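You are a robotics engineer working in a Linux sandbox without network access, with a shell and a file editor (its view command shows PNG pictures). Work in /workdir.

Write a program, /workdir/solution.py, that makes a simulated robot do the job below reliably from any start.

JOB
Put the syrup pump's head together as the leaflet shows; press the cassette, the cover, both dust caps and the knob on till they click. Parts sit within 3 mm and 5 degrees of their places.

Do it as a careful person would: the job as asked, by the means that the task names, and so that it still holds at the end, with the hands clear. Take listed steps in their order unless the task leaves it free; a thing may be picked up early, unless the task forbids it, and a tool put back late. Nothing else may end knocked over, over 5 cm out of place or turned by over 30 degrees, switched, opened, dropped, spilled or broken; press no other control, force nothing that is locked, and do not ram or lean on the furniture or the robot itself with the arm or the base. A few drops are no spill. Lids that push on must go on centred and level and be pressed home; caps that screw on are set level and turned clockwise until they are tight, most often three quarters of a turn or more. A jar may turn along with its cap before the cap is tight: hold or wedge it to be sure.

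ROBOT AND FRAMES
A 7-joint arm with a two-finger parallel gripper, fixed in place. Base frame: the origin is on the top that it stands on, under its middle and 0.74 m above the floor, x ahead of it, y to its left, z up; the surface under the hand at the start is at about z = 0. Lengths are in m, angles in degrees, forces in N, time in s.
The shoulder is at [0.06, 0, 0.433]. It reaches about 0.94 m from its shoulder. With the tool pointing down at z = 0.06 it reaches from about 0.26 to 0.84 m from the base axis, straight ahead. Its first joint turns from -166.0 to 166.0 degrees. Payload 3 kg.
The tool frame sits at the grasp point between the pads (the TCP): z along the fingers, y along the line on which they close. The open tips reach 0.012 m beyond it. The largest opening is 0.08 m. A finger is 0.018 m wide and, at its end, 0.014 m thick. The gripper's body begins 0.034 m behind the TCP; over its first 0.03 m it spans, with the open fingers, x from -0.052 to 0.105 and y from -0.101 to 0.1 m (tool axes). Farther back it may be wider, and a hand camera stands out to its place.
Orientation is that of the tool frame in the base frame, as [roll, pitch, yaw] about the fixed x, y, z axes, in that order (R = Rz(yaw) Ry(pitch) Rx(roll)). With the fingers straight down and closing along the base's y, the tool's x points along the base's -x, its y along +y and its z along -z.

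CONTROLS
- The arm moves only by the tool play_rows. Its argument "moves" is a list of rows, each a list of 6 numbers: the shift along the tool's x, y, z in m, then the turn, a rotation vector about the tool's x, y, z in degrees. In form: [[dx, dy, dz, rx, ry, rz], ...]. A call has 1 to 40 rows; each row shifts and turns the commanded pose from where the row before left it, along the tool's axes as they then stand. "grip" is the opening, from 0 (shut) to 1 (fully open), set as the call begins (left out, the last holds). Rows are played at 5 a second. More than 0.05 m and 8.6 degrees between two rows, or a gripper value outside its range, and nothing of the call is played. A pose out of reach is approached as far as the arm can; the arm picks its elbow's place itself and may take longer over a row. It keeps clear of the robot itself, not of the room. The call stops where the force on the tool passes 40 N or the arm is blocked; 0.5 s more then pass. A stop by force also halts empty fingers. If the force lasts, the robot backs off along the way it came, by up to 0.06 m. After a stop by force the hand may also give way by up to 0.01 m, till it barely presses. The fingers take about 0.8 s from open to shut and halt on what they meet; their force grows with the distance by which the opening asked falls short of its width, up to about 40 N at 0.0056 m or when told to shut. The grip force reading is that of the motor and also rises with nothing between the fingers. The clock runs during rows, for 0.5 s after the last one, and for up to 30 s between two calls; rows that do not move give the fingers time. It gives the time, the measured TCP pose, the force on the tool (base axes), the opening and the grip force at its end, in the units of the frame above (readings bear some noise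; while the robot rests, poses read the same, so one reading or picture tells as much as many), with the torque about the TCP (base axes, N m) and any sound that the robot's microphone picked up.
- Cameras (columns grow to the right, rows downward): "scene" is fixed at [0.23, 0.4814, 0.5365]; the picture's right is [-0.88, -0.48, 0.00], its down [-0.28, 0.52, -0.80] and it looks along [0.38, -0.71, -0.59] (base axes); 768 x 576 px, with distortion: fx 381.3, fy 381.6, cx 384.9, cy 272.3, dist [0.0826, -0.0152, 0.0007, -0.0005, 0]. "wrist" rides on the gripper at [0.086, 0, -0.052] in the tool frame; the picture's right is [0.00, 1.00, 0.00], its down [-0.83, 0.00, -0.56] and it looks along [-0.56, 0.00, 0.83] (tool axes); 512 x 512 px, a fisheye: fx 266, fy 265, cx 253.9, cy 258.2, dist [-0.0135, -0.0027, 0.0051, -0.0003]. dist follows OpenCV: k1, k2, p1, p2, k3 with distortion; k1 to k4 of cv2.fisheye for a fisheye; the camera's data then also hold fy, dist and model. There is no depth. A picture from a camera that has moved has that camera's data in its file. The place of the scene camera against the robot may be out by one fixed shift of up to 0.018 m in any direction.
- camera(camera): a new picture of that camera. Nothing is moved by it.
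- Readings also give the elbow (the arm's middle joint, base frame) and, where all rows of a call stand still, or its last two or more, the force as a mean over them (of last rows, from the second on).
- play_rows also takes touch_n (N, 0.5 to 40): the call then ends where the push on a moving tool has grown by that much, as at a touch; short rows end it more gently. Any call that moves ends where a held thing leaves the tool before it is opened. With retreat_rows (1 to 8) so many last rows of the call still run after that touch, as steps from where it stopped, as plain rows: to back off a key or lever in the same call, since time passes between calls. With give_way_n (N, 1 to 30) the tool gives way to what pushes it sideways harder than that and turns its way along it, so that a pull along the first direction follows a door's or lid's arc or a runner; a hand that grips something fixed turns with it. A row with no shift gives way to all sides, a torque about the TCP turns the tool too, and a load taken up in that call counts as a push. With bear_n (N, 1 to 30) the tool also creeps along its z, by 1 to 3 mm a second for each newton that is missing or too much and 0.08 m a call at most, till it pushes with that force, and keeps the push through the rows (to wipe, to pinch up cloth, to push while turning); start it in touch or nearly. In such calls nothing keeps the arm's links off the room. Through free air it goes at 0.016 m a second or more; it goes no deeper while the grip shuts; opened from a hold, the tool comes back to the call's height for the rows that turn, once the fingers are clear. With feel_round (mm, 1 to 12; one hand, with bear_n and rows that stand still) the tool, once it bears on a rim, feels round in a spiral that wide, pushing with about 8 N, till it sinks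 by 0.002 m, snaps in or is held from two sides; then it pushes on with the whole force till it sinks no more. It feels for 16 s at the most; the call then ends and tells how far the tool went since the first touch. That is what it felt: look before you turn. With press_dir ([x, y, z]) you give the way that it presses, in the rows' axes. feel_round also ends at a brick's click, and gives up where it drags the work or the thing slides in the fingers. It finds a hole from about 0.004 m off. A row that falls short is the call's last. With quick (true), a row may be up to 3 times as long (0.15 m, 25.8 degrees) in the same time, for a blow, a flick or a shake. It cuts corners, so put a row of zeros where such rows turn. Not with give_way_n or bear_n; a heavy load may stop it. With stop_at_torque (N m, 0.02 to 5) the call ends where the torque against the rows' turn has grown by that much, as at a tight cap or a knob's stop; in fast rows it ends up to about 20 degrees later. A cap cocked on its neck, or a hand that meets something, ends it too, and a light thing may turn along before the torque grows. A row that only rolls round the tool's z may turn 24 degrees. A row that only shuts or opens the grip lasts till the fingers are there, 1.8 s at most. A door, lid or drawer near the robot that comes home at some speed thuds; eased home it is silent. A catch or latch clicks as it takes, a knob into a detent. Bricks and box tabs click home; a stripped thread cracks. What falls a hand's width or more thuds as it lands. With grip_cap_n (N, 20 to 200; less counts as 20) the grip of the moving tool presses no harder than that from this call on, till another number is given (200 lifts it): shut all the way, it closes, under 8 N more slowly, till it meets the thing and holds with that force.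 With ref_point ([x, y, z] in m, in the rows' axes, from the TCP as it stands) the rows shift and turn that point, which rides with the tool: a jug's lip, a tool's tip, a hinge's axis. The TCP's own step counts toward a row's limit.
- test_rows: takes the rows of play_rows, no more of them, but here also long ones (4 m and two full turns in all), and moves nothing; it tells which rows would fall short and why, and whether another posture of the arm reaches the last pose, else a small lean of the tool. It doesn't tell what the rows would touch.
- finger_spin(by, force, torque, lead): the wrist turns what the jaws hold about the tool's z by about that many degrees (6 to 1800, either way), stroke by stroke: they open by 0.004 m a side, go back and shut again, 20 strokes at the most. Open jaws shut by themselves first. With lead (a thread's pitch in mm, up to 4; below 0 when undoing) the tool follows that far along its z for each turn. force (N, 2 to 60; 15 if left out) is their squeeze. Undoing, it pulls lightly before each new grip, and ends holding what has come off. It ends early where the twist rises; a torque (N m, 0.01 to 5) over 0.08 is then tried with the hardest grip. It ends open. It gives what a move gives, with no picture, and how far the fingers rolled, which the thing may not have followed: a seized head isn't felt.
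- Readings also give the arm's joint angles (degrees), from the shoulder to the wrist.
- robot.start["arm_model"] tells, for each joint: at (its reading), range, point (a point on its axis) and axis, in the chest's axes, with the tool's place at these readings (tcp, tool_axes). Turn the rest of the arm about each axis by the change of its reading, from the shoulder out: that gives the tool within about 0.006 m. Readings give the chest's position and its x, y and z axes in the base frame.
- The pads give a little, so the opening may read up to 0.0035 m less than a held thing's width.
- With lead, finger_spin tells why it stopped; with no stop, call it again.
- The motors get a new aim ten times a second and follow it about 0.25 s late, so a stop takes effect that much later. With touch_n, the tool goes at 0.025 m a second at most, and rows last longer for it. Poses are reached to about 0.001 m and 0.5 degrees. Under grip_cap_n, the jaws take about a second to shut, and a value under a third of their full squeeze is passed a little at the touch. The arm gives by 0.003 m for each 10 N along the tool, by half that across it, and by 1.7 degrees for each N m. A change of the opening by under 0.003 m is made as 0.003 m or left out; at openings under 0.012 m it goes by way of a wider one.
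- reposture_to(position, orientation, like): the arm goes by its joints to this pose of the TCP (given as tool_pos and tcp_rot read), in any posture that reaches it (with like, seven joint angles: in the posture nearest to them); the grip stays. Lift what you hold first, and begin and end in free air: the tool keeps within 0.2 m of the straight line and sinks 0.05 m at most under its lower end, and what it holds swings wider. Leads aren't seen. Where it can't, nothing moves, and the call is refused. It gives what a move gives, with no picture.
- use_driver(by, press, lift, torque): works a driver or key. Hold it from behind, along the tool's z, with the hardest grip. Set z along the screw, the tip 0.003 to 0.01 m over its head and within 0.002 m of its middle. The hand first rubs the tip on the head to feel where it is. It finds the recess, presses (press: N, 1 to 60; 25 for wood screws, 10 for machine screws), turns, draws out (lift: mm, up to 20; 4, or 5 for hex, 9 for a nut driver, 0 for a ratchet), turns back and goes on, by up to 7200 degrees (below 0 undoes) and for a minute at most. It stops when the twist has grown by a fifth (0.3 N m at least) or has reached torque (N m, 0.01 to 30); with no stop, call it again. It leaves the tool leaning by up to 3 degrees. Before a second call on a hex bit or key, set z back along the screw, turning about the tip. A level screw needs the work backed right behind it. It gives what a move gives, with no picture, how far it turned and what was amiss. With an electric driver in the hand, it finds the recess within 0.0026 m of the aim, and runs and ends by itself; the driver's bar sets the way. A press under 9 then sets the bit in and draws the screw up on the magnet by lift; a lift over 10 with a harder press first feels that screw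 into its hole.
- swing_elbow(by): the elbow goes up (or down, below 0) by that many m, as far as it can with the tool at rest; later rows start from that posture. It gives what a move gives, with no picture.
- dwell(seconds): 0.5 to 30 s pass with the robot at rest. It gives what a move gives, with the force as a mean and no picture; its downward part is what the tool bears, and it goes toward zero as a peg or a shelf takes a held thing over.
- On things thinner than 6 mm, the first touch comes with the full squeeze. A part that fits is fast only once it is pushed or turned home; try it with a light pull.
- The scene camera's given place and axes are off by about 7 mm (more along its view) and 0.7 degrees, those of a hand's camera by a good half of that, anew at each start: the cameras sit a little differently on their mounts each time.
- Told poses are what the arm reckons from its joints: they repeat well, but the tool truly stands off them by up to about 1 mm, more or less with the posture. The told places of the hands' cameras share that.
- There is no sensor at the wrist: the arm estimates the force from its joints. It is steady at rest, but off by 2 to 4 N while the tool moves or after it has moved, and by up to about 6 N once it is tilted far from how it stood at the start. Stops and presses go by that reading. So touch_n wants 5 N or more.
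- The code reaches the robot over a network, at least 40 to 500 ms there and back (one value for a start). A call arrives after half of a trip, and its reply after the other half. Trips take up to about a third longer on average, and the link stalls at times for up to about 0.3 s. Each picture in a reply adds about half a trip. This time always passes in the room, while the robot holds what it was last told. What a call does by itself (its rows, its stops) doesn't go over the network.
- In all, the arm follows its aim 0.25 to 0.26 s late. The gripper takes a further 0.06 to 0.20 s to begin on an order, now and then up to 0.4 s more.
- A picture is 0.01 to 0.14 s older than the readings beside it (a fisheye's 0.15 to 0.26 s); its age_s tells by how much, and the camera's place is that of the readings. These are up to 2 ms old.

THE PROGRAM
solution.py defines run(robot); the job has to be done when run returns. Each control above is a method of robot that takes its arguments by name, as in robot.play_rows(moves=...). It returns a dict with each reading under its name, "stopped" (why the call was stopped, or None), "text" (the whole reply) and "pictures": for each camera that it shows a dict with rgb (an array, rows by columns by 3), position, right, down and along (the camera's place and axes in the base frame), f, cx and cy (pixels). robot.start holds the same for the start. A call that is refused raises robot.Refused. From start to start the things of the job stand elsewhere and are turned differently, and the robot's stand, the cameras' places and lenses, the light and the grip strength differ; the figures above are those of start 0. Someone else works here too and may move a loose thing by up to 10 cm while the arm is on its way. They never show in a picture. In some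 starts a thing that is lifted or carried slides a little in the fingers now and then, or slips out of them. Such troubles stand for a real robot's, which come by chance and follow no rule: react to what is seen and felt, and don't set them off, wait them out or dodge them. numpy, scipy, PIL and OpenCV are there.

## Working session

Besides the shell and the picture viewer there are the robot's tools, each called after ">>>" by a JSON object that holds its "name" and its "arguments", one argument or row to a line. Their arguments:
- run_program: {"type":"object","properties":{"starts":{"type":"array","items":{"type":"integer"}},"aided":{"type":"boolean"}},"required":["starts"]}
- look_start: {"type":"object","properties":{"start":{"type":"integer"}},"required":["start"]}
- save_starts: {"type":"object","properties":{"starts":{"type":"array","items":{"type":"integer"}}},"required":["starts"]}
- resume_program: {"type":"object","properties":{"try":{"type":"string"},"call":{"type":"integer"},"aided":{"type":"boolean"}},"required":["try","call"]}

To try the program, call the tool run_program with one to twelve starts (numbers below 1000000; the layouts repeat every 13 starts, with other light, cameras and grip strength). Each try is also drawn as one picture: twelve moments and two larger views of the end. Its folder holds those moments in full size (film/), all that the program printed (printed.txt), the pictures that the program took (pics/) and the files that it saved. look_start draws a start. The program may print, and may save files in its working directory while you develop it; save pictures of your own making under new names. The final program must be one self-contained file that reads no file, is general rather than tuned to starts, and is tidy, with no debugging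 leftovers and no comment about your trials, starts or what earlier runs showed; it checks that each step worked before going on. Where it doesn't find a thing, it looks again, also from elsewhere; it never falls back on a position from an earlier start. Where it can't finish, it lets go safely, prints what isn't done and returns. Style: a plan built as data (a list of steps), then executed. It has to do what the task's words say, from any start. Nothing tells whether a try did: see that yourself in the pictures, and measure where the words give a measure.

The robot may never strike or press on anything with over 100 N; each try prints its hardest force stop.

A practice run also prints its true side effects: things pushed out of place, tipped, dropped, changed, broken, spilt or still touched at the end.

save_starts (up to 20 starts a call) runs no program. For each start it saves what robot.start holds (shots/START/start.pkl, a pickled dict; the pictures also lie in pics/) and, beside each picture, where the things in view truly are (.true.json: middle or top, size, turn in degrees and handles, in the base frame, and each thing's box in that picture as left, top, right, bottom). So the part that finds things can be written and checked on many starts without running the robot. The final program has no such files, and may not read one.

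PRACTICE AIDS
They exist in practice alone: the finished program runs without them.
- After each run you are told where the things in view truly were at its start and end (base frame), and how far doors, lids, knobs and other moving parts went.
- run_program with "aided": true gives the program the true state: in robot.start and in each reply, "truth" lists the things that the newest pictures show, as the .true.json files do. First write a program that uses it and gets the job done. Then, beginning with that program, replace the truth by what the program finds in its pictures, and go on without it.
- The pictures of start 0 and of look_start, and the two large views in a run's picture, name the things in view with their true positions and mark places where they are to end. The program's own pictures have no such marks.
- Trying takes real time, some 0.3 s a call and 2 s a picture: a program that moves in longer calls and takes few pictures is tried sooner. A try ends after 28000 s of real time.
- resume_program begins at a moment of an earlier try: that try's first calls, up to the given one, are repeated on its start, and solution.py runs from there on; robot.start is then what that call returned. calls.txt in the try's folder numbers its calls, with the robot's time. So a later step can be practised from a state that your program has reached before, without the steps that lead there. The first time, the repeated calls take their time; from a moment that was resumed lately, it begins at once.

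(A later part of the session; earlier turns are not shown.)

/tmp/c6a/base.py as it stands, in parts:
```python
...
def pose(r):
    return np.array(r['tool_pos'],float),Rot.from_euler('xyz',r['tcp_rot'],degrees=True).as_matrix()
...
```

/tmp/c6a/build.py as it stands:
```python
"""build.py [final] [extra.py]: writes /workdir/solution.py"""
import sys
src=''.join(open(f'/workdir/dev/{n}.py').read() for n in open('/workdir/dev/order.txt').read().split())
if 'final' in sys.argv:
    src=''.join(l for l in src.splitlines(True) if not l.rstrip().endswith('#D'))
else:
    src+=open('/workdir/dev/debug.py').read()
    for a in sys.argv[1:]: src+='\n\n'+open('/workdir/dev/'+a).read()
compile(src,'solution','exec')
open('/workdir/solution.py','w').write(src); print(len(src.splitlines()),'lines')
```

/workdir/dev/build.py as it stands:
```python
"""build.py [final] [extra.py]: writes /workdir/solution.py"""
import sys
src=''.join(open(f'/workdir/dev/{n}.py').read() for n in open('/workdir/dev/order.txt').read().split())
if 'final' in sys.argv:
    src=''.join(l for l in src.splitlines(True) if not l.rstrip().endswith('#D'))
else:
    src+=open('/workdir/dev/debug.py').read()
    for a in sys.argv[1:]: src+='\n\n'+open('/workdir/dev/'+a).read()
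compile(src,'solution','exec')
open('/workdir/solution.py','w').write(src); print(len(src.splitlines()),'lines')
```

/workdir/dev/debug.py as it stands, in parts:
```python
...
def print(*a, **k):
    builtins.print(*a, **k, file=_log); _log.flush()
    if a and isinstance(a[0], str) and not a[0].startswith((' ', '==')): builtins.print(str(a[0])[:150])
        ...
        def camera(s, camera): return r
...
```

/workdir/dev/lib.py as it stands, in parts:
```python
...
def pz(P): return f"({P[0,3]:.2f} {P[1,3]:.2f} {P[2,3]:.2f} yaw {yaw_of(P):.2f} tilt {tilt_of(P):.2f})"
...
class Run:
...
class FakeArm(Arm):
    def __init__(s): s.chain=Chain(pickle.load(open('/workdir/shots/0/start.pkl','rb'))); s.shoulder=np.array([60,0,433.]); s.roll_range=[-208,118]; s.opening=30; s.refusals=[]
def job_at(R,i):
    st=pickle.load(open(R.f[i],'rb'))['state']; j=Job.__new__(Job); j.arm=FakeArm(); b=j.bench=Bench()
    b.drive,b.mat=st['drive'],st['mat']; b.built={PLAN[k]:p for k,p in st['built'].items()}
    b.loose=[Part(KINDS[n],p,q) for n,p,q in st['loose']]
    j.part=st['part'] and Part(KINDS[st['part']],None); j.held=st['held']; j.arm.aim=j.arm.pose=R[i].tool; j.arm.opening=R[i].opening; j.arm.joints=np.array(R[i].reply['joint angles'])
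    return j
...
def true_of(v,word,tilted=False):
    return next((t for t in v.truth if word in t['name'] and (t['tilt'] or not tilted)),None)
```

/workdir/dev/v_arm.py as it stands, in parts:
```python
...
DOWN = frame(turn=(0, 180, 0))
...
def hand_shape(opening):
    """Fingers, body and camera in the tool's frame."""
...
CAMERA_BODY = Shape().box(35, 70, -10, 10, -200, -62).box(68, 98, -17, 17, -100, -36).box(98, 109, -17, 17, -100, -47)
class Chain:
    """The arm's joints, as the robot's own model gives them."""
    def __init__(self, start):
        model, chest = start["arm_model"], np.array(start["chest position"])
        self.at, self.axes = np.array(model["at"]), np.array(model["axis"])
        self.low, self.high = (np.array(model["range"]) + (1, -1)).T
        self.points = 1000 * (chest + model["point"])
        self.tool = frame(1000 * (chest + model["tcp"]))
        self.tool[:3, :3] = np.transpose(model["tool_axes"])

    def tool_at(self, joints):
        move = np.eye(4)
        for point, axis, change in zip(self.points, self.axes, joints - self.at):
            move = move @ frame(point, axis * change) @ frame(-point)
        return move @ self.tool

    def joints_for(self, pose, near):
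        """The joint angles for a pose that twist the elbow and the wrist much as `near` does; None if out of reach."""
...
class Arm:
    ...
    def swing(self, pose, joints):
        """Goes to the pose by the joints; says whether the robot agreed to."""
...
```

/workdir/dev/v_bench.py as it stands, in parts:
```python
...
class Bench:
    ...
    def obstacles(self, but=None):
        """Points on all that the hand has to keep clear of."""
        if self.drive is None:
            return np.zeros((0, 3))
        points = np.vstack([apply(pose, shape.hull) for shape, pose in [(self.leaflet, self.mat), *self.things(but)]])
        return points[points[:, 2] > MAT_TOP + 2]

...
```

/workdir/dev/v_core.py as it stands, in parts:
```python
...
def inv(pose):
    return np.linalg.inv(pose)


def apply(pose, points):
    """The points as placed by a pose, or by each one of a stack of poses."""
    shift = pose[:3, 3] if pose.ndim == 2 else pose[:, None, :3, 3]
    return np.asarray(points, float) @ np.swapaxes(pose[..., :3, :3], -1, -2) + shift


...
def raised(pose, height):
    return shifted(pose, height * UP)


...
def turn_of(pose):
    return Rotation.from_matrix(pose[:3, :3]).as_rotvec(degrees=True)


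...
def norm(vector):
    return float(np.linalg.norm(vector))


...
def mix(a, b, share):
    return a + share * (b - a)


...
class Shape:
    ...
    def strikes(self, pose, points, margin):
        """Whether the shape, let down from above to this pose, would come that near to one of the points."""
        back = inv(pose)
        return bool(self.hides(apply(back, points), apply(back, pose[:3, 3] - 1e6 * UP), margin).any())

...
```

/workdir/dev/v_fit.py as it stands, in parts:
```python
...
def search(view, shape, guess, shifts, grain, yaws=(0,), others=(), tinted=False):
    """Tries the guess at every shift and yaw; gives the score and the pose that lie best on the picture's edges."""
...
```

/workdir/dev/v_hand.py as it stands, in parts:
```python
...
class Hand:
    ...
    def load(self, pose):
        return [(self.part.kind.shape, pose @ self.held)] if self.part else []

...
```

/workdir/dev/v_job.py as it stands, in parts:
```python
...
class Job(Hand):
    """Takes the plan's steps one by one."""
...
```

>>> {"name": "run_program", "arguments": {
  "starts": [129],
  "aided": true
}}

```text
start 129: the program ran to its end; ended at 1604 s after 858 calls; force stops 10, the hardest at 106 N; side effects: none; picture: runs/037_start129/film.png
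truly, at the start (base frame, m): pump drive middle [0.453, -0.124, 0.063], turned 180.0 degrees; pump rotor middle [0.628, -0.125, 0.027], turned 180.0 degrees; pump roller middle [0.724, -0.015, 0.019], turned 90.0 degrees; pump roller middle [0.669, -0.015, 0.019], turned 90.0 degrees; pump roller middle [0.614, -0.015, 0.019], turned 90.0 degrees; pump roller middle [0.559, -0.014, 0.019], turned 90.0 degrees; star plate middle [0.723, -0.125, 0.021], turned 180.0 degrees; tube cassette middle [0.248, -0.125, 0.035], turned 180.0 degrees; clear pump cover middle [0.189, 0.013, 0.023], turned 90.0 degrees; red dust cap middle [0.279, 0.012, 0.019], turned 90.0 degrees; yellow dust cap middle [0.334, 0.012, 0.019], turned 90.0 degrees; speed knob middle [0.414, 0.011, 0.019], turned 90.0 degrees; green parts board middle [0.453, -0.064, 0.01], turned 180.0 degrees
truly, at the end (base frame, m): pump drive middle [0.469, -0.159, 0.063], turned 148.0 degrees; pump rotor middle [0.481, -0.18, 0.091], turned 148.0 degrees; star plate middle [0.481, -0.18, 0.099], turned 149.0 degrees; tube cassette middle [0.485, -0.174, 0.098], turned 148.0 degrees; clear pump cover middle [0.481, -0.181, 0.118], turned 60.0 degrees; red dust cap middle [0.535, -0.154, 0.121], turned -35.0 degrees; speed knob middle [0.414, 0.011, 0.019], turned 90.0 degrees
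DROP roller f 0.04 at
first roller onto its pin: the roller slipped out of the fingers
DROP roller f 0.04 at
second roller onto its pin: the roller slipped out of the fingers
DROP roller f 0.68 at
fourth roller onto its pin: the roller slipped out of the fingers
fourth roller onto its pin: the roller is not on its seat
DROP cassette f 0.29 at
cassette onto the posts: the cassette slipped out of the fingers
DROP cover f 0.18 at
cover onto the cassette: the cover slipped out of the fingers
cover onto the cassette: the cover is not where it was
DROP red cap f 0.53 at
red cap onto the red port: the red cap slipped out of the fingers
red cap onto the red port: the red cap is not where it was
DROP yellow cap f 0.47 at
yellow cap onto the yellow port: the yellow cap slipped out of the fingers
yellow cap onto the yellow port: the force on the tool passed its limit at 40 N (the readings are from after the stop); the commanded pose is now the 
yellow cap onto the yellow port: the force on the tool passed its limit at 40 N (the readings are from after the stop); the commanded pose is now the 
yellow cap onto the yellow port: the force on the tool passed its limit at 46 N (the readings are from after the stop); the commanded pose is now the 
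yellow cap onto the yellow port: the force on the tool passed its limit at 61 N (the readings are from after the stop); the commanded pose is now the 
yellow cap onto the yellow port: the force on the tool passed its limit at 44 N (the readings are from after the stop); the commanded pose is now the 
yellow cap onto the yellow port: the force on the tool passed its limit at 56 N (the readings are from after the stop); the commanded pose is now the 
yellow cap onto the yellow port: the force on the tool passed its limit at 71 N (the readings are from after the stop); the commanded pose is now the 
yellow cap onto the yellow port: the force on the tool passed its limit at 106 N (the readings are from after the stop); the commanded pose is now the
yellow cap onto the yellow port: the force on the tool passed its limit at 40 N (the readings are from after the stop); the commanded pose is now the 
Stopped: gave up after 10 tries. Not done: yellow cap onto the yellow port; knob onto the spindle
```

```bash
cd /workdir/dev; grep -v '^  askew' ../runs/037_start129/log.txt | sed -n '/DROP yellow/,$p' | sed 's/the force on the tool passed its limit/LIMIT/; s/(the readings.*//' | cut -c1-175 | head -60
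```

```text
DROP yellow cap f 0.47 at [385. -34. 131.]
   . t1011.4 p[422.9 -67.6 147.8] e[ 0.6 -0.7  0.2] r[ 0.3 -0.3  0.1] F[-0.3  1.8  1.4] o21.6 J[-10, 12, 0, 160, 1, 8, 34] heard: thud
   . t1013.4 p[422.8 -67.4 147.8] e[ 0.5 -0.5  0.2] r[ 0.2 -0.4 -0. ] F[-0.6  2.   1.4] o0.0 J[-10, 12, 0, 160, 1, 8, 34]
yellow cap onto the yellow port: the yellow cap slipped out of the fingers
== yellow cap onto the yellow port
   . t1015.2 p[422.8 -67.4 147.8] e[ 0.5 -0.5  0.2] r[ 0.2 -0.4 -0. ] F[-0.4  1.9  1.4] o6.0 J[-10, 12, 0, 160, 1, 8, 34]
   . t1017.0 p[422.6 -67.4 178.7] e[-0.2  0.   0.9] r[ 0.3 -0.4  0. ] F[ 0.1 -0.2 -1.1] o6.0 J[-10, 5, 0, 162, 2, 13, 33]
   . t1019.8 p[ 472.2 -117.8  203.2] e[ 0.2 -0.5  0.9] r[ 0.4 -0.5  0. ] F[-0.7  0.4 -0.1] o6.0 J[-13, 7, -3, 151, 2, 21, 28]
   view 127
  loose [('knob', 413, 11, 10, 1.81), ('yellow cap', 399, -45, 10, 1.79)]
   . t1032.1 p[ 397.2 -115.1  141.7] e[-0.8 -0.2 -0.2] r[-0.1  0.4  0.1] F[-0.1  1.   0.9] o6.0 J[-10, 13, -6, 162, 10, 6, 64]
   view 128
  mouth 1.11 [  -1.67  -18.81 -173.34]
   . t1040.4 p[ 397.2 -115.1  141.7] e[0. 0. 0.] r[-0.  0.  0.] F[0.  1.  0.9] o23.9 J[-10, 13, -6, 162, 10, 6, 64]
  grasp (0.00 -5.11 21.47 yaw 90.00 tilt 25.00)
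  way 2 to (399.27 -29.16 53.21 yaw -90.41 tilt 25.00)
   . t1042.7 p[383.5 -56.1 115. ] e[0. 0. 0.] r[0. 0. 0.] F[0.7 0.8 0.8] o23.9 J[30, 20, -30, 162, 7, 7, 85]
  swung [ 30.  21. -30. 162.   8.   7.  85.] 
   . t1044.2 p[399.  -28.7  88.4] e[0. 0. 0.] r[0. 0. 0.] F[-0.9  1.2  0.5] o23.9 J[58, 38, -40, 159, 11, 1, 101]
  swung [ 57.  37. -40. 159.   7.   0. 104.] 
   . t1046.1 p[399.3 -29.5  52.8] e[ 0.  -0.3 -0.4] r[-0.1  0.1  0.1] F[-0.5  0.7  1.2] o23.9 J[51, 44, -33, 156, 12, -4, 102]
   view 129
  part (399.16 -44.42 10.00 yaw 179.59 tilt 0.00) -> (399.15 -44.35 10.42 yaw 179.59 tilt 0.00) [-0.01  0.05] [0.83, 0.81, 0.82]
   . t1049.4 p[400.  -39.7  31.9] e[ 0.8 -0.5  0. ] r[ 0.1 -0.4  0.1] F[-0.1  2.4  1.9] o23.9 J[46, 48, -29, 154, 12, -8, 102]
   . t1051.2 p[400.  -39.7  31.9] e[ 0.8 -0.5  0. ] r[ 0.1 -0.4  0.1] F[0.1 2.3 1.7] o13.3 J[46, 48, -29, 154, 12, -8, 102]
   . t1052.9 p[399.5 -37.   40.9] e[ 0.3 -0.3 -0.4] r[ 0.1 -0.4  0.1] F[-0.3  0.6  0.5] o13.3 J[48, 46, -30, 154, 12, -6, 102]
   . t1055.3 p[399.4 -37.1 105.8] e[ 0.2 -0.4 -0.5] r[ 0.2 -0.2 -0.1] F[-0.7  0.5  0.6] o13.3 J[61, 35, -44, 160, 17, 2, 95]
  way 2 to (632.66 38.00 46.52 yaw -180.00 tilt 24.90)
   . t1058.9 p[463.4   9.3  76. ] e[0. 0. 0.] r[0. 0. 0.] F[ 0.5  0.7 -0.6] o13.3 J[12, 30, -5, 147, 23, 7, -10] stopped: LIMIT at 40 N 
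  swung [ 34.  38. -24. 130.   7.  33. -41.] OTHER
yellow cap onto the yellow port: LIMIT at 40 N 
== yellow cap onto the yellow port
   . t1061.1 p[462.9  10.  105. ] e[-0.5  0.7 -1. ] r[-0.1  0.  -0.1] F[0.6 0.9 0. ] o13.3 J[15, 24, -9, 149, 20, 10, -7]
  way 2 to (632.66 38.00 46.52 yaw -180.00 tilt 24.90)
   . t1066.1 p[633.1  38.  136.2] e[0. 0. 0.] r[0. 0. 0.] F[-1.   0.9 -0.2] o13.3 J[4, 43, 0, 98, 2, 64, -178]
  swung [   3.   43.    1.   98.    1.   64. -177.] 
   . t1067.3 p[632.6  38.1  46.4] e[0. 0. 0.] r[0. 0. 0.] F[-0.9 -0.1  0.8] o13.3 J[3, 54, 1, 93, 1, 57, -177]
  swung [   3.   54.    1.   93.    1.   57. -177.] 
   . t1069.9 p[632.2  38.3  31.4] e[-0.4  0.2  0.5] r[0.  0.  0.1] F[-1.   0.2  2.1] o13.3 J[3, 56, 1, 92, 1, 56, -177]
   . t1071.9 p[632.4  38.2  30.6] e[-0.2  0.1 -0.3] r[0.  0.  0.1] F[-1.2  0.5  1.5] o18.4 J[3, 56, 1, 92, 1, 56, -177]
   . t1073.9 p[632.4  37.7  65.7] e[-0.2 -0.4 -0.2] r[0.  0.  0.1] F[-0.3  1.2 -0.9] o18.4 J[2, 52, 1, 95, 0, 58, -177]
  way 1 to (676.87 -11.42 62.00 yaw -45.24 tilt 0.00)
   . t1080.2 p[676.5 -11.4  62.3] e[0. 0. 0.] r[0. 0. 0.] F[-0.1  0.5  1.1] o18.4 J[0, 48, -1, 106, 2, 25, 43]
  swung [ -1.  48.   0. 107.   0.  25.  44.] 
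   view 130
  mouth 1.12 [-13.29 -12.78 -94.27]
   . t1083.2 p[676.5 -11.4  62.2] e[ 0.   0.  -0.1] r[ 0.1  0.1 -0. ] F[-0.1  0.7  0.7] o24.4 J[0, 48, -1, 106, 2, 25, 43]
  grasp (0.00 0.00 16.00 yaw 135.00 tilt 0.00)
   . t1086.0 p[626.9  38.3  49.7] e[ 0.2  0.  -0.5] r[0.1 0.1 0.2] F[ 0.5 -0.2  1.5] o24.4 J[5, 45, -1, 116, 2, 18, 47]
   view 131
  part (626.75 38.25 10.17 yaw 179.59 tilt 0.00) -> (626.76 38.33 10.58 yaw 179.59 tilt 0.00) [0.16 0.07] [0.9, 0.91, 0.94]
   . t1089.1 p[626.7  37.9  26.3] e[-0.1 -0.4 -0.3] r[-0.3 -0.1 -0.3] F[0.1 0.5 1.5] o24.4 J[5, 49, -1, 115, 2, 16, 48]
   . t1091.1 p[626.7  37.9  26.3] e[-0.1 -0.4 -0.3] r[-0.3 -0.1 -0.2] F[0.1 0.6 1.5] o13.6 J[5, 49, -1, 115, 2, 16, 48]
   . t1092.7 p[627.2  38.   37. ] e[ 0.4 -0.3  0.4] r[-0.3 -0.1 -0.3] F[ 0.9  0.3 -0.1] o13.6 J[6, 47, -1, 116, 2, 17, 48]
   . t1097.0 p[ 523.  -161.3  171. ] e[-1.1  1.2  0.9] r[ 0.   0.  -0.3] F[ 0.1  0.6 -0.6] o13.6 J[-15, 19, -4, 139, 3, 22, 25]
   view 132 [yellow dust cap in tool [0.3 0.2 7. ] tilt 0]
  base (475.05 -137.34 72.12 yaw 179.47 tilt 0.00) -> (475.98 -140.20 72.36 yaw 179.33 tilt 0.00) 0.2
   . t1099.3 p[ 522.2 -161.1  329.2] e[-0.8  0.2 -0.8] r[-0.1 -0.1 -0. ] F[-0.5  0.9 -0.3] o13.6 J[-14, -2, -6, 137, 0, 44, 27]
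   . t1102.4 p[447.1 -61.9 328.6] e[-0.9  0.1 -1.4] r[-0.1 -0.2 -0.2] F[ 0.2 -0.8  0.2] o13.6 J[-13, -18, 4, 155, 2, 43, 80]
   view 133 [yellow dust cap in tool [ 0.9 -0.1  7.6] tilt 0]
```

View /workdir/runs/037_start129/film.png

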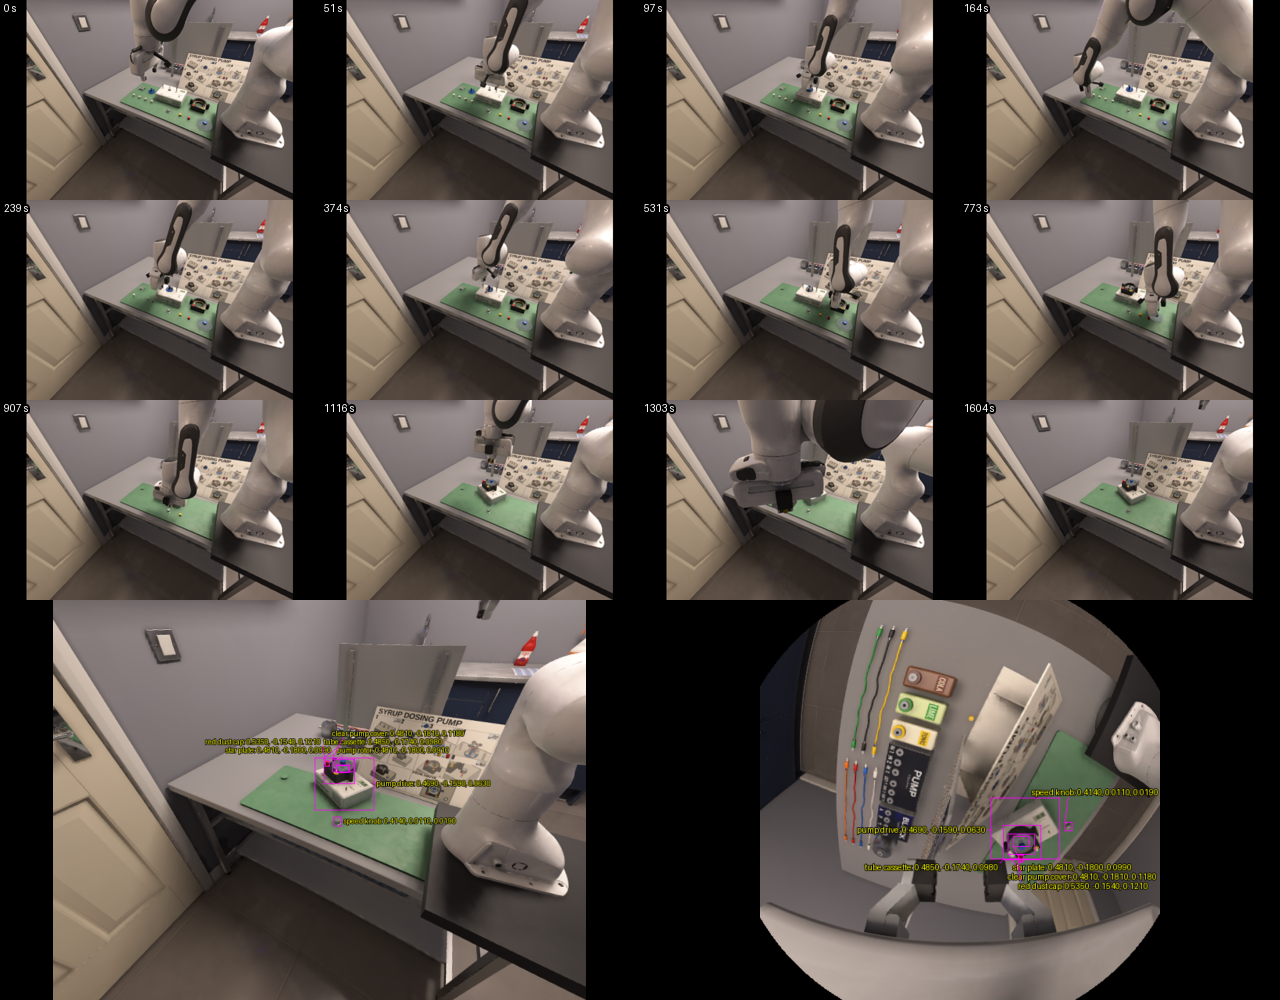

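```bash
cd /workdir/dev; grep -v '^  askew' ../runs/037_start129/log.txt | sed -n '/view 133/,$p' | sed 's/the force on the tool passed its limit/LIMIT/; s/(the readings.*//; s/ e\[.*\] r\[[^]]*\]//' | cut -c1-150 | head -75
```

```text
   view 133 [yellow dust cap in tool [ 0.9 -0.1  7.6] tilt 0]
  case [(0.3, '(472.82 -147.30 72.30 yaw 172.00 tilt 0.00)'), (0.27, '(492.82 -154.80 72.30 yaw -98.00 tilt 0.00)')]
   . t1106.5 p[ 474.  -217.4  182.3] F[0.5 1.5 0.6] o13.6 J[-24, 15, -3, 143, 1, 21, 62]
   view 134 [yellow dust cap in tool [0.4 0.  7.3] tilt 0]
  drive (485.41 -142.98 74.38 yaw 168.78 tilt 0.20) 0.3129906333046832
   . t1109.1 p[ 473.4 -216.5  330. ] F[ 1.4  0.  -0.7] o13.6 J[-23, -6, -4, 141, -1, 44, 64]
   . t1116.1 p[446.9 -61.5 329.9] F[ 0.8 -0.3 -0.1] o13.6 J[4, -19, -14, 155, -6, 43, -95]
   view 135 [yellow dust cap in tool [-0.5 -0.1  6.9] tilt 0]
  case [(0.31, '(433.12 -182.90 72.30 yaw 172.00 tilt 0.00)'), (0.25, '(465.62 -160.40 72.30 yaw -96.00 tilt 0.00)')]
   . t1119.8 p[ 431.5 -113.6  182.1] F[0.7 0.2 0.2] o13.6 J[3, 7, -18, 158, 8, 16, -113]
   view 136 [yellow dust cap in tool [-0.6 -0.6  7.1] tilt 0]
  drive (409.32 -145.84 70.84 yaw -5.08 tilt 0.23) 0.2956309077850023
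   . t1122.4 p[ 431.3 -113.   329.8] F[0.  0.8 0. ] o13.6 J[1, -20, -18, 155, -9, 44, -101]
   . t1125.5 p[480.3   0.8 329.7] F[ 0.1 -1.3 -0.6] o13.6 J[9, -13, -9, 150, -3, 43, -87]
   view 137 [yellow dust cap in tool [-0.2  0.3  7.7] tilt 0]
  case [(0.27, '(460.18 -139.90 72.30 yaw 172.00 tilt 0.00)'), (0.32, '(482.68 -177.40 72.30 yaw -98.00 tilt 0.00)')]
   . t1129.5 p[ 482.8 -107.7  182.5] F[-0.4 -0.1  0. ] o13.6 J[2, 12, -15, 149, 10, 19, -111]
   view 138 [yellow dust cap in tool [-0.7 -0.2  7.5] tilt 0]
  drive (485.12 -177.00 76.92 yaw -95.15 tilt 0.29) 0.3099144720001502
   . t1132.0 p[ 482.7 -108.6  330.2] F[0.7 0.7 0.2] o13.6 J[3, -11, -17, 147, -4, 44, -101]
   . t1138.8 p[480.5  -0.8 330.3] F[0.6 0.7 1.2] o13.6 J[-11, -13, 11, 150, 4, 44, 87]
   view 139 [yellow dust cap in tool [0.8 0.5 7.3] tilt 0]
  case [(0.3, '(456.69 -132.38 72.30 yaw 172.00 tilt 0.00)'), (0.3, '(486.69 -159.88 72.30 yaw -94.00 tilt 0.00)')]
   . t1143.3 p[ 457.1 -202.5  182.3] F[0.2 0.5 1. ] o13.6 J[-23, 13, -3, 148, 2, 19, 62]
   view 140 [yellow dust cap in tool [ 0.5 -0.1  7.3] tilt 0]
  drive (482.59 -145.68 69.09 yaw 168.02 tilt 0.06) 0.2930193676127958
   . t1145.9 p[ 456.8 -202.1  330.2] F[ 1.2  0.6 -0.9] o13.6 J[-23, -9, -4, 145, -1, 43, 64]
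   . t1151.7 p[ 367.5 -308.7  330. ] F[0.3 0.7 1. ] o13.6 J[-17, -12, -29, 147, -8, 44, -89]
   view 141 [yellow dust cap in tool [-0.9  0.   7. ] tilt 0]
   . t1152.7 p[ 367.5 -308.7  329.9] F[0.6 0.5 0.8] o13.6 J[-17, -12, -29, 147, -8, 44, -89]
  way 1 to (367.70 -308.54 330.00 yaw -130.00 tilt 0.00)
   . t1157.8 p[ 367.7 -308.5  330.1] F[0.1 0.4 0. ] o13.6 J[-41, -10, -4, 147, -1, 44, 85]
  swung [-45. -11.   0. 147.  -0.  43.  85.] 
   view 142 [yellow dust cap in tool [ 0.6 -0.1  7.1] tilt 0]
   . t1158.8 p[ 367.6 -308.5  330. ] F[ 0.1  0.5 -0.2] o13.6 J[-41, -10, -4, 147, -1, 44, 85]
   . t1167.6 p[371.  308.5 328.8] F[ 0.  -0.4 -0.2] o13.6 J[42, -10, 3, 147, 0, 43, -85]
   . t1168.4 p[371.  308.5 328.8] F[-0.1 -0.2 -0.1] o13.6 J[42, -10, 3, 147, 0, 43, -85]
   view 143 [yellow dust cap in tool [-0.4 -0.3  6.8] tilt 1]
   . t1169.4 p[370.8 308.3 329.8] F[-0.3 -0.1 -0.4] o13.6 J[42, -10, 3, 147, 0, 44, -85]
  way 1 to (367.70 308.54 330.00 yaw -50.00 tilt 0.00)
   . t1174.5 p[368.1 308.4 329.8] F[0.6 0.5 0.5] o13.6 J[42, -10, 3, 147, 1, 44, 94]
  swung [ 45. -11.   0. 147.  -0.  43.  95.] 
   view 144 [yellow dust cap in tool [0.5 0.3 7.8] tilt 0]
   . t1175.5 p[368.1 308.3 329.8] F[0.5 0.6 0.3] o13.6 J[42, -10, 3, 147, 1, 44, 94]
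   . t1184.2 p[  79.1 -471.2  328.3] F[-0.5  0.2  0.1] o13.6 J[3, -65, -81, 135, -66, 79, -52]
   . t1185.6 p[  79.1 -470.8  328.4] F[-0.7  0.2 -0.1] o13.6 J[3, -65, -81, 135, -66, 79, -52]
   view 145 [yellow dust cap in tool [-0.9 -0.3  7.4] tilt 0]
  case [(0.58, '(424.49 -168.42 72.30 yaw 57.34 tilt 0.00)'), (0.6, '(461.99 -163.42 72.30 yaw 149.34 tilt 0.00)')]
  way 3 to (530.99 -151.62 182.30 yaw 9.70 tilt 0.30)
   . t1188.4 p[ 156.1 -463.4  398.1] F[-6.5  1.1 -0.3] o13.6 J[1, -46, -71, 136, -49, 67, -52] stopped: LIMIT at 40 N 
  swung [-14.  -6. -42. 150. -27.  22. -42.] OTHER
yellow cap onto the yellow port: LIMIT at 40 N 
== yellow cap onto the yellow port
   . t1190.6 p[ 157.3 -463.3  427.9] F[ 0.6  0.1 -0.6] o13.6 J[0, -46, -67, 133, -47, 71, -52]
  way 3 to (627.73 38.00 40.74 yaw -180.00 tilt 0.30)
   . t1192.6 p[ 196.8 -459.5  443.9] F[-3.2 -0.4  0.3] o13.6 J[1, -38, -64, 131, -41, 70, -62] stopped: LIMIT at 46 N 
  swung [  -2.    3.  -33.  137.  -20.   30. -114.] OTHER
yellow cap onto the yellow port: LIMIT at 46 N 
== yellow cap onto the yellow port
   . t1194.9 p[ 197.  -459.1  473.7] F[ 0.9 -0.2  0.4] o13.6 J[1, -38, -61, 128, -39, 74, -63]
  way 2 to (627.73 38.00 40.74 yaw -180.00 tilt 0.30)
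   . t1197.7 p[ 561.1 -303.6  257. ] F[-0.6 -1.   0.7] o13.6 J[-2, 20, -28, 127, -17, 26, -117]
  swung [  -2.   20.  -28.  127.  -16.   26. -118.] 
   . t1199.8 p[627.1  38.3  40.7] F[0.4 0.1 0.9] o13.6 J[1, 47, 2, 116, -4, 18, -174]
  swung [   4.   47.    0.  116.    0.   18. -176.] 
   . t1202.5 p[627.5  37.6  25.6] F[0.3 0.5 2.3] o13.6 J[1, 49, 2, 114, -4, 17, -173]
   . t1204.5 p[627.5  37.6  25.5] F[0.2 0.6 1.2] o19.6 J[1, 49, 2, 114, -4, 17, -173]
   . t1206.5 p[627.3  37.8  60.2] F[1.3 0.5 0.3] o19.6 J[1, 44, 2, 117, -5, 19, -173]
   . t1214.6 p[678.5 -11.8  63.4] F[1.1 1.1 1.3] o19.6 J[35, 58, -36, 102, 54, 38, 12]
   view 146
  mouth 1.11 [ -0.34  17.81 -95.15]
   . t1217.6 p[678.4 -11.8  63.3] F[1.2 1.2 1.3] o23.7 J[35, 58, -36, 102, 54, 38, 12]
  grasp (0.00 0.00 16.00 yaw -90.00 tilt 0.00)
  way 2 to (627.06 37.67 50.19 yaw -44.71 tilt 0.00)
   . t1219.2 p[632.5 -12.6  56.7] F[ 0.6 -0.1  0.8] o23.7 J[20, 48, -19, 112, 26, 30, 31]
```

```bash
cd /workdir/dev; cat > swings.py <<'E'
from lib import *
import re
def swings(pattern):
    for f in sorted(glob.glob(pattern)):
        J=[]; 
        for l in open(f):
            m=re.search(r' p\[(.*?)\].* J\[(.*?)\]',l)
            if m and l.startswith('   . '): J.append((np.array(m[2].split(','),float),np.array(m[1].split(),float),'stopped' in l))
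            elif l.startswith('  swung') and len(J)>1:
                yield f.split('/')[-2],J[-2][0],np.array(re.search(r'\[(.*?)\]',l)[1].split(),float),J[-1][0],J[-1][2],J[-2][1],J[-1][1]
E
cat > t.py <<'E'
from swings import *
S=list(swings('/workdir/runs/03[1-7]*/log.txt')); print(len(S))
dev=np.array([np.abs(s[2]-s[3]).max() for s in S]); print(np.percentile(dev,[50,90,99,99.5]),(dev>10).sum(),(dev>15).sum())
ch=FakeArm().chain
for s,d in zip(S,dev):
    if d>13: print(s[0],s[1].astype(int),s[2].astype(int),s[3].astype(int),'STOP'*s[4])
print(pz(ch.tool_at(np.array([34,38,-24,130,7,33,-41.]))@DOWN))
a=np.array([61,35,-44,160,17,2,95.]); b=np.array([34,38,-24,130,7,33,-41.])
for t in np.linspace(0,1,6): print(pz(ch.tool_at(mix(a,b,t))@DOWN))
print(pz(ch.tool_at(np.array([12,30,-5,147,23,7,-10.]))@DOWN))
E
python3 t.py | cut -c1-130 | tail -60
```

```text
1756
[ 2.    5.   15.45 42.67] 25 18
031_start122 [  -2   64    2   77   -2   38 -194] [-23  23   0 142   0  15  96] [  -5   57    0   90   -1   34 -140] STOP
031_start125 [ -17   10    4  160   -4   10 -188] [-15  16   0 172   0  -8 -14] [-19  16   8 171  18  -8 -27] 
032_start125 [ -13    9    0  160   -1   10 -191] [-15  16   0 172   0  -8 -14] [-20  17  10 171  22  -8 -31] 
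034_start120 [ -16    9    2  162   -1   10 -193] [-18  16   0 172   0  -7 -17] [-21  16   7 172  14  -7 -27] 
034_start127 [-20  10   1 152   0  18  71] [  -1    2    0  165    0   13 -180] [ -15    2   13  165   -2   13 -178] 
034_start127 [   2    6   -1  172   -1   11 -192] [ -6  20   0 170   0 -10  85] [-12  21  14 168  29 -10  62] 
034_start127 [  4   8  -3 171  25   1  68] [ 45  37 -21 162   7  -9 112] [ 43  37 -14 161  26 -10  96] 
035_start125 [  -1   31    4  110   -4   39 -188] [-20  20   0 150   0  11  96] [   1   30    2  112   -1   38 -177] STOP
036_start118 [ -17    9    3  160   -1   10 -195] [-18  16   0 171   0  -8 -18] [-23  16   9 171  17  -8 -32] 
036_start128 [-19  17   5 169  13  -6 -28] [ -7  25  -2 172   1  -6 -11] [ -9  25   5 172  17  -7 -23] 
036_start128 [ -5  11  -1 166   2   3  66] [  11   29    0  172    0   -9 -170] [  14   29   -6  172  -15   -9 -158] 
037_start129 [ 61  35 -44 160  17   2  95] [ 34  38 -24 130   7  33 -41] [ 12  30  -5 147  23   7 -10] STOP
037_start129 [  3 -65 -81 135 -66  79 -52] [-14  -6 -42 150 -27  22 -42] [  1 -46 -71 136 -49  67 -52] STOP
037_start129 [  0 -46 -67 133 -47  71 -52] [  -2    3  -33  137  -20   30 -114] [  1 -38 -64 131 -41  70 -62] STOP
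037_start129 [  4 -64 -82 134 -65  78 -52] [-14  -5 -42 149 -26  22 -43] [  0 -43 -71 136 -46  64 -52] STOP
037_start129 [ -1 -44 -67 133 -44  68 -53] [  -2    3  -33  137  -18   30 -115] [  0 -36 -64 131 -38  68 -64] STOP
037_start129 [  0 -36 -61 128 -36  72 -64] [  -2   20  -28  127  -15   26 -119] [ -1 -34 -61 127 -35  73 -68] STOP
037_start129 [-20  -7  -1 144   0  43   0] [-87  -4   0 140   0  44 -97] [-52  -7   0 143  -1  43 -48] STOP
037_start129 [  3 -65 -81 135 -66  79 -52] [-15  -6 -42 150 -27  22 -42] [ -2 -44 -70 137 -46  64 -52] STOP
037_start129 [ -2 -44 -66 134 -44  69 -52] [  -2    3  -33  137  -19   31 -114] [  0 -37 -64 132 -39  68 -61] STOP
037_start129 [  0 -37 -64 132 -39  68 -61] [  -1   12  -30  132  -15   28 -118] [ -1 -36 -63 131 -38  68 -63] STOP
(512.09 28.31 77.36 yaw 46.85 tilt 20.98)
(405.22 -36.34 109.01 yaw -91.16 tilt 24.38)
(425.86 -20.86 95.47 yaw -63.61 tilt 22.40)
(446.68 -6.15 85.27 yaw -35.99 tilt 21.10)
(467.90 7.32 78.69 yaw -8.35 tilt 20.49)
(489.68 19.00 75.99 yaw 19.27 tilt 20.50)
(512.09 28.31 77.36 yaw 46.85 tilt 20.98)
(462.57 13.85 75.38 yaw -5.32 tilt 3.35)
```

```bash
cd /workdir/dev; grep -n "reposture" ../runs/037_start129/calls.txt | awk -F: '$1>0' | grep -n "105[5-9]\.\|106[0-1]\." | head; tail -3 ../runs/037_start129/calls.txt | cut -c1-250; cat > x_a.py <<'E'
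def run(robot):
    job = Job(robot); arm = job.arm; ch = arm.chain
    def to(j):
        j = np.array(j, float); t0 = arm.reply['clock']; ok = arm.swing(ch.tool_at(j), j)
        builtins.print(ok, j, '->', arm.joints.round(), round(arm.reply['clock'] - t0, 1), arm.reply['text'].splitlines()[-1][:150] if arm.stopped else '')
    a = np.array([61,35,-44,160,17,2,95.]); b = [34,38,-24,130,7,33,-41]
    up = ch.joints_for(raised(ch.tool_at(a), 100), a)
    for k in range(2):
        to(up); to(a); to(b); builtins.print(arm.reply['text'])
        to(ch.joints_for(raised(ch.tool_at(np.array(b, float)), 120), np.array(b, float)))
E
python3 build.py x_a.py
```

```text
112:569:569 1058.9 s reposture_to
853 1599.2 s play_rows
854 1601.0 s play_rows
855 1603.6 s play_rows
1913 lines
```

>>> {"name": "run_program", "arguments": {
  "starts": [129],
  "aided": true
}}

```text
start 129: the program ran to its end; ended at 21 s after 8 calls; force stops 0; side effects: none; picture: runs/038_start129/film.png
truly, at the start (base frame, m): pump drive middle [0.453, -0.124, 0.063], turned 180.0 degrees; pump rotor middle [0.628, -0.125, 0.027], turned 180.0 degrees; pump roller middle [0.724, -0.015, 0.019], turned 90.0 degrees; pump roller middle [0.669, -0.015, 0.019], turned 90.0 degrees; pump roller middle [0.614, -0.015, 0.019], turned 90.0 degrees; pump roller middle [0.559, -0.014, 0.019], turned 90.0 degrees; star plate middle [0.723, -0.125, 0.021], turned 180.0 degrees; tube cassette middle [0.248, -0.125, 0.035], turned 180.0 degrees; clear pump cover middle [0.189, 0.013, 0.023], turned 90.0 degrees; red dust cap middle [0.279, 0.012, 0.019], turned 90.0 degrees; yellow dust cap middle [0.334, 0.012, 0.019], turned 90.0 degrees; speed knob middle [0.414, 0.011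, 0.019], turned 90.0 degrees; green parts board middle [0.453, -0.064, 0.01], turned 180.0 degrees
truly, at the end (base frame, m): pump drive middle [0.453, -0.124, 0.063], turned 180.0 degrees; pump rotor middle [0.628, -0.125, 0.027], turned 180.0 degrees; pump roller middle [0.724, -0.015, 0.019], turned 90.0 degrees; pump roller middle [0.669, -0.015, 0.019], turned 90.0 degrees; pump roller middle [0.614, -0.015, 0.019], turned 90.0 degrees; pump roller middle [0.559, -0.014, 0.019], turned 90.0 degrees; star plate middle [0.723, -0.125, 0.021], turned 180.0 degrees; tube cassette middle [0.248, -0.125, 0.035], turned 180.0 degrees; clear pump cover middle [0.189, 0.013, 0.023], turned 90.0 degrees; red dust cap middle [0.279, 0.012, 0.019], turned 90.0 degrees; yellow dust cap middle [0.334, 0.012, 0.019], turned 90.0 degrees; speed knob middle [0.414, 0.011, 0.019], turned 90.0 degrees; green parts board middle [0.453, -0.064, 0.01], turned 180.0 degrees
True [102.08  32.82 -84.09 164.46  26.32  21.12  82.83] -> [102.  34. -84. 164.  30.  21.  81.] 3.4 
True [ 61.  35. -44. 160.  17.   2.  95.] -> [ 62.  36. -44. 160.  22.   2.  92.] 2.0 
True [ 34.  38. -24. 130.   7.  33. -41.] -> [ 32.  38. -23. 130.   5.  33. -39.] 3.9 
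clock: 9.3
tool_pos: [0.5125, 0.0287, 0.0776]
tcp_rot: [178.9, -21.2, -133.2]
force: [-2.2, -0.8, -0.2]
ft_torque: [0.4, -0.2, 0.25]
opening: 0.08
gripper_force: 0.2
joint angles: [32.4, 37.6, -22.6, 129.8, 4.7, 33.3, -39.1]
elbow: [0.2911, 0.109, 0.6369]
chest position: [0.0002, 0.0001, 0.433]
chest axes: [[1.0, 0.0, 0.0], [0.0, 1.0, 0.0], [0.0, 0.0, 1.0]]
True [ 37.67  18.94 -29.79 134.29  -3.85  46.42 -35.94] -> [ 37.  19. -29. 135.  -4.  46. -36.] 1.3 
True [102.08  32.82 -84.09 164.46  26.32  21.12  82.83] -> [102.  34. -84. 164.  28.  21.  81.] 3.6 
True [ 61.  35. -44. 160.  17.   2.  95.] -> [ 62.  36. -43. 160.  22.   2.  92.] 1.9 
True [ 34.  38. -24. 130.   7.  33. -41.] -> [ 32.  37. -22. 130.   5.  33. -39.] 4.0 
clock: 20.1
tool_pos: [0.5124, 0.0289, 0.0773]
tcp_rot: [178.8, -20.7, -133.1]
force: [-1.9, -0.6, 0.5]
ft_torque: [0.32, -0.21, 0.23]
opening: 0.08
gripper_force: 0.1
joint angles: [31.7, 37.4, -22.0, 130.1, 4.6, 32.6, -39.1]
elbow: [0.2912, 0.106, 0.638]
chest position: [0.0002, 0.0001, 0.433]
chest axes: [[1.0, 0.0, 0.0], [0.0, 1.0, 0.0], [0.0, 0.0, 1.0]]
True [ 37.67  18.94 -29.79 134.29  -3.85  46.42 -35.94] -> [ 37.  19. -29. 134.  -4.  46. -36.] 1.3
```

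```bash
cd /workdir/dev; cat > t.py <<'E'
from lib import *
R=Run('/workdir/runs/037_start129')
for i in (127,129,132,133,145):
    t=true_of(R[i],'drive'); print(i,t and (t['centre'],t['yaw']))
j=job_at(R,129); ch=j.arm.chain; pts=j.bench.obstacles()
a=np.array([61,35,-44,160,17,2,95.]); b=np.array([34,38,-24,130,7,33,-41.])
for t in np.linspace(0,1,11):
    P=ch.tool_at(mix(a,b,t))
    print(round(t,1),pz(P@DOWN),[next((m for m in range(0,60,2) if s.strikes(P,pts,m)),99) for s in (hand_shape(13),CAMERA_BODY)])
P=ch.tool_at(np.array([12,30,-5,147,23,7,-10.])); print([next((m for m in range(-20,60,2) if s.strikes(P,pts,m)),99) for s in (hand_shape(13),CAMERA_BODY)])
E
python3 t.py; ls ../runs/038_start129 ../runs/038_start129/film | head -40
```

```text
127 ([0.453, -0.124, 0.063], 180.0)
129 ([0.453, -0.124, 0.063], 180.0)
132 ([0.469, -0.159, 0.063], 148.0)
133 ([0.469, -0.159, 0.063], 148.0)
145 ([0.469, -0.159, 0.063], 148.0)
0.0 (405.22 -36.34 109.01 yaw -91.16 tilt 24.38) [22, 99]
0.1 (415.53 -28.53 101.85 yaw -77.39 tilt 23.31) [26, 99]
0.2 (425.86 -20.86 95.47 yaw -63.61 tilt 22.40) [24, 99]
0.3 (436.23 -13.38 89.93 yaw -49.80 tilt 21.66) [22, 99]
0.4 (446.68 -6.15 85.27 yaw -35.99 tilt 21.10) [18, 99]
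0.5 (457.23 0.78 81.51 yaw -22.17 tilt 20.71) [22, 99]
0.6 (467.90 7.32 78.69 yaw -8.35 tilt 20.49) [12, 99]
0.7 (478.71 13.42 76.84 yaw 5.46 tilt 20.42) [12, 99]
0.8 (489.68 19.00 75.99 yaw 19.27 tilt 20.50) [12, 56]
0.9 (500.80 23.99 76.16 yaw 33.07 tilt 20.69) [24, 44]
1.0 (512.09 28.31 77.36 yaw 46.85 tilt 20.98) [36, 40]
[-6, 54]
../runs/038_start129:
calls.txt
film
film.png
log.txt
pics
printed.txt
solution.py

../runs/038_start129/film:
00_0s.png
01_0s.png
02_5s.png
03_5s.png
04_11s.png
05_11s.png
06_16s.png
07_16s.png
08_21s.png
09_21s.png
10_21s.png
11_21s.png
```

```bash
cd /workdir/dev; cat > t.py <<'E'
from lib import *
ch=FakeArm().chain
a=np.array([61,35,-44,160,17,2,95.]); b=np.array([34,38,-24,130,7,33,-41.]); s=np.array([12,30,-5,147,23,7,-10.])
G=ch.tool_at(b)
for tw in range(-30,61,10):
    def miss(j):
        T=ch.tool_at(j); return np.r_[T[:3,3]-G[:3,3],turn_of(T@inv(G)),j[2]-tw]
    j=least_squares(miss,b).x
    f=(s-a)@(j-a)/norm(j-a)**2
    print(tw,j.round(),round(f,2),(mix(a,j,f)-s).round(),pz(ch.tool_at(mix(a,j,f))@DOWN))
E
python3 t.py; sed -n 565,572p ../runs/037_start129/calls.txt; grep "t1058.9" ../runs/037_start129/log.txt
```

```text
-30 [ 41.  40. -30. 130.  16.  34. -47.] 0.74 [ 34.   9. -29. -10.  -7.  19.  -1.] (486.25 11.73 79.83 yaw 11.32 tilt 20.74)
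-20 [ 29.  37. -20. 130.   1.  33. -37.] 0.8 [ 24.   6. -20. -11. -18.  19.  -0.] (487.34 21.07 73.87 yaw 18.81 tilt 20.43)
-10 [ 17.  35. -10. 130. -11.  33. -28.] 0.8 [ 14.   5. -12. -11. -29.  20.   6.] (482.62 26.75 68.32 yaw 19.97 tilt 20.59)
0 [  6.  35.  -0. 129. -22.  35. -21.] 0.77 [  7.   5.  -5. -11. -36.  21.  16.] (470.89 31.68 60.84 yaw 16.08 tilt 21.06)
10 [ -5.  35.  10. 128. -32.  38. -14.] 0.72 [  2.   5.  -0. -10. -41.  21.  27.] (452.10 36.88 50.55 yaw 9.28 tilt 22.09)
20 [-16.  37.  20. 128. -41.  41.  -8.] 0.65 [ -1.   6.   3.  -8. -44.  21.  38.] (427.07 41.54 37.91 yaw 1.29 tilt 23.94)
30 [-27.  40.  30. 127. -49.  46.  -3.] 0.58 [ -2.   8.   4.  -7. -45.  21.  48.] (396.52 44.14 23.82 yaw -6.80 tilt 26.78)
40 [-37.  46.  40. 126. -58.  52.   2.] 0.52 [ -2.  11.   5.  -5. -45.  21.  57.] (360.59 42.96 9.24 yaw -14.46 tilt 30.73)
50 [-47.  53.  50. 125. -67.  61.   6.] 0.46 [ -0.  13.   4.  -3. -44.  22.  64.] (318.87 36.01 -4.65 yaw -21.47 tilt 35.92)
60 [-56.  65.  60. 124. -77.  73.   9.] 0.39 [  3.  17.   2.  -1. -43.  23.  71.] (271.20 20.71 -15.77 yaw -27.79 tilt 42.50)
565 1049.4 s play_rows
566 1051.2 s play_rows
567 1052.9 s play_rows
568 1055.3 s play_rows
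569 1058.9 s reposture_to
570 1061.1 s play_rows
571 1066.1 s reposture_to
572 1067.3 s reposture_to
   . t1058.9 p[463.4   9.3  76. ] e[0. 0. 0.] r[0. 0. 0.] F[ 0.5  0.7 -0.6] o13.3 J[12, 30, -5, 147, 23, 7, -10] stopped: the force on the tool passed its limit at 40 N (the readings are from after the stop); the commanded pose is now the measured one
```

```bash
cd /workdir/dev; cat > t.py <<'E'
from lib import *
R=Run('/workdir/runs/037_start129')
j=job_at(R,129); ch=j.arm.chain; pts=j.bench.obstacles(); print([s.title for s in j.bench.built][-3:])
a=np.array([61,35,-44,160,17,2,95.]); b=np.array([34,38,-24,130,7,33,-41.])
for t in (0.4,0.6,0.7,0.8):
    P=ch.tool_at(mix(a,b,t)); q=apply(inv(P),pts)
    d=np.linalg.norm(np.maximum(np.abs(q-(0,0,-117.5))-(35,105,82.5),0),axis=1); k=d.argmin()
    print(t,P[:3,0],P[:3,1],P[:3,2],'near',pts[k],q[k],d[k].round(1))
P=ch.tool_at(np.array([12,30,-5,147,23,7,-10.])); print(P)
E
python3 t.py; grep -n "t1058.9" -B3 -A3 ../runs/037_start129/log.txt | cut -c1-200; ls ../runs/037_start129/film
```

```text
['cassette onto the posts', 'cover onto the cassette', 'red cap onto the red port']
0.4 [-0.82  0.57 -0.11] [ 0.57  0.75 -0.34] [-0.11 -0.34 -0.93] near [443.95 -82.61 122.12] [-45.34 -71.37  -7.86] 29.0
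0.6 [-0.98  0.16  0.12] [ 0.12  0.94 -0.33] [-0.16 -0.31 -0.94] near [501.91 -81.11 126.52] [-42.22 -94.62 -23.  ] 14.0
0.7 [-0.97 -0.06  0.22] [-0.12  0.95 -0.27] [-0.19 -0.29 -0.94] near [508.45 -79.7  126.52] [ -12.41 -106.07  -24.89] 10.2
0.8 [-0.91 -0.29  0.29] [-0.35  0.92 -0.19] [-0.21 -0.28 -0.94] near [508.45 -79.7  126.52] [  26.15 -106.72  -23.98] 11.2
[[ -0.99   0.09  -0.06 462.57]
 [  0.09   1.    -0.    13.85]
 [  0.06  -0.01  -1.    75.38]
 [  0.     0.     0.     1.  ]]
893-   . t1052.9 p[399.5 -37.   40.9] e[ 0.3 -0.3 -0.4] r[ 0.1 -0.4  0.1] F[-0.3  0.6  0.5] o13.3 J[48, 46, -30, 154, 12, -6, 102]
894-   . t1055.3 p[399.4 -37.1 105.8] e[ 0.2 -0.4 -0.5] r[ 0.2 -0.2 -0.1] F[-0.7  0.5  0.6] o13.3 J[61, 35, -44, 160, 17, 2, 95]
895-  way 2 to (632.66 38.00 46.52 yaw -180.00 tilt 24.90)
896:   . t1058.9 p[463.4   9.3  76. ] e[0. 0. 0.] r[0. 0. 0.] F[ 0.5  0.7 -0.6] o13.3 J[12, 30, -5, 147, 23, 7, -10] stopped: the force on the tool passed its limit at 40 N (the readings are from afte
897-  swung [ 34.  38. -24. 130.   7.  33. -41.] OTHER
898-yellow cap onto the yellow port: the force on the tool passed its limit at 40 N (the readings are from after the stop); the commanded pose is now the measured one
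899-== yellow cap onto the yellow port
00_0s.png
01_51s.png
02_97s.png
03_164s.png
04_239s.png
05_374s.png
06_531s.png
07_773s.png
08_907s.png
09_1116s.png
10_1303s.png
11_1604s.png
```

```bash
cd /workdir/dev; cat > x_a.py <<'E'
def run(robot):
    def show(r, what):
        d = [(t['centre'], t['yaw']) for t in r.get('truth') or [] if 'drive' in t['name']]
        builtins.print(what, r['clock'], r['tool_pos'], r['tcp_rot'], r['joint angles'], r['force'], (r['stopped'] or '')[:60], d)
    show(robot.start, 'start')
    st = pickle.loads(START); ch = Chain(st)
    b = np.array([34,38,-24,130,7,33,-41.]); pose = ch.tool_at(b)
    angles = Rotation.from_matrix(pose[:3, :3]).as_euler("xyz", degrees=True)
    r = robot.reposture_to(position=(pose[:3, 3] / 1000).tolist(), orientation=angles.tolist(), like=b.tolist())
    show(r, 'swing'); builtins.print(r['text'][-600:])
    show(robot.camera(camera='scene'), 'look')
E
python3 - <<'E'
import pickle
d=pickle.load(open('/workdir/shots/0/start.pkl','rb')); d={k:d[k] for k in ('arm_model','chest position')}
open('/workdir/dev/x_a.py','a').write('\nSTART = '+repr(pickle.dumps(d))+'\n')
E
python3 build.py x_a.py
```

```text
1916 lines
```

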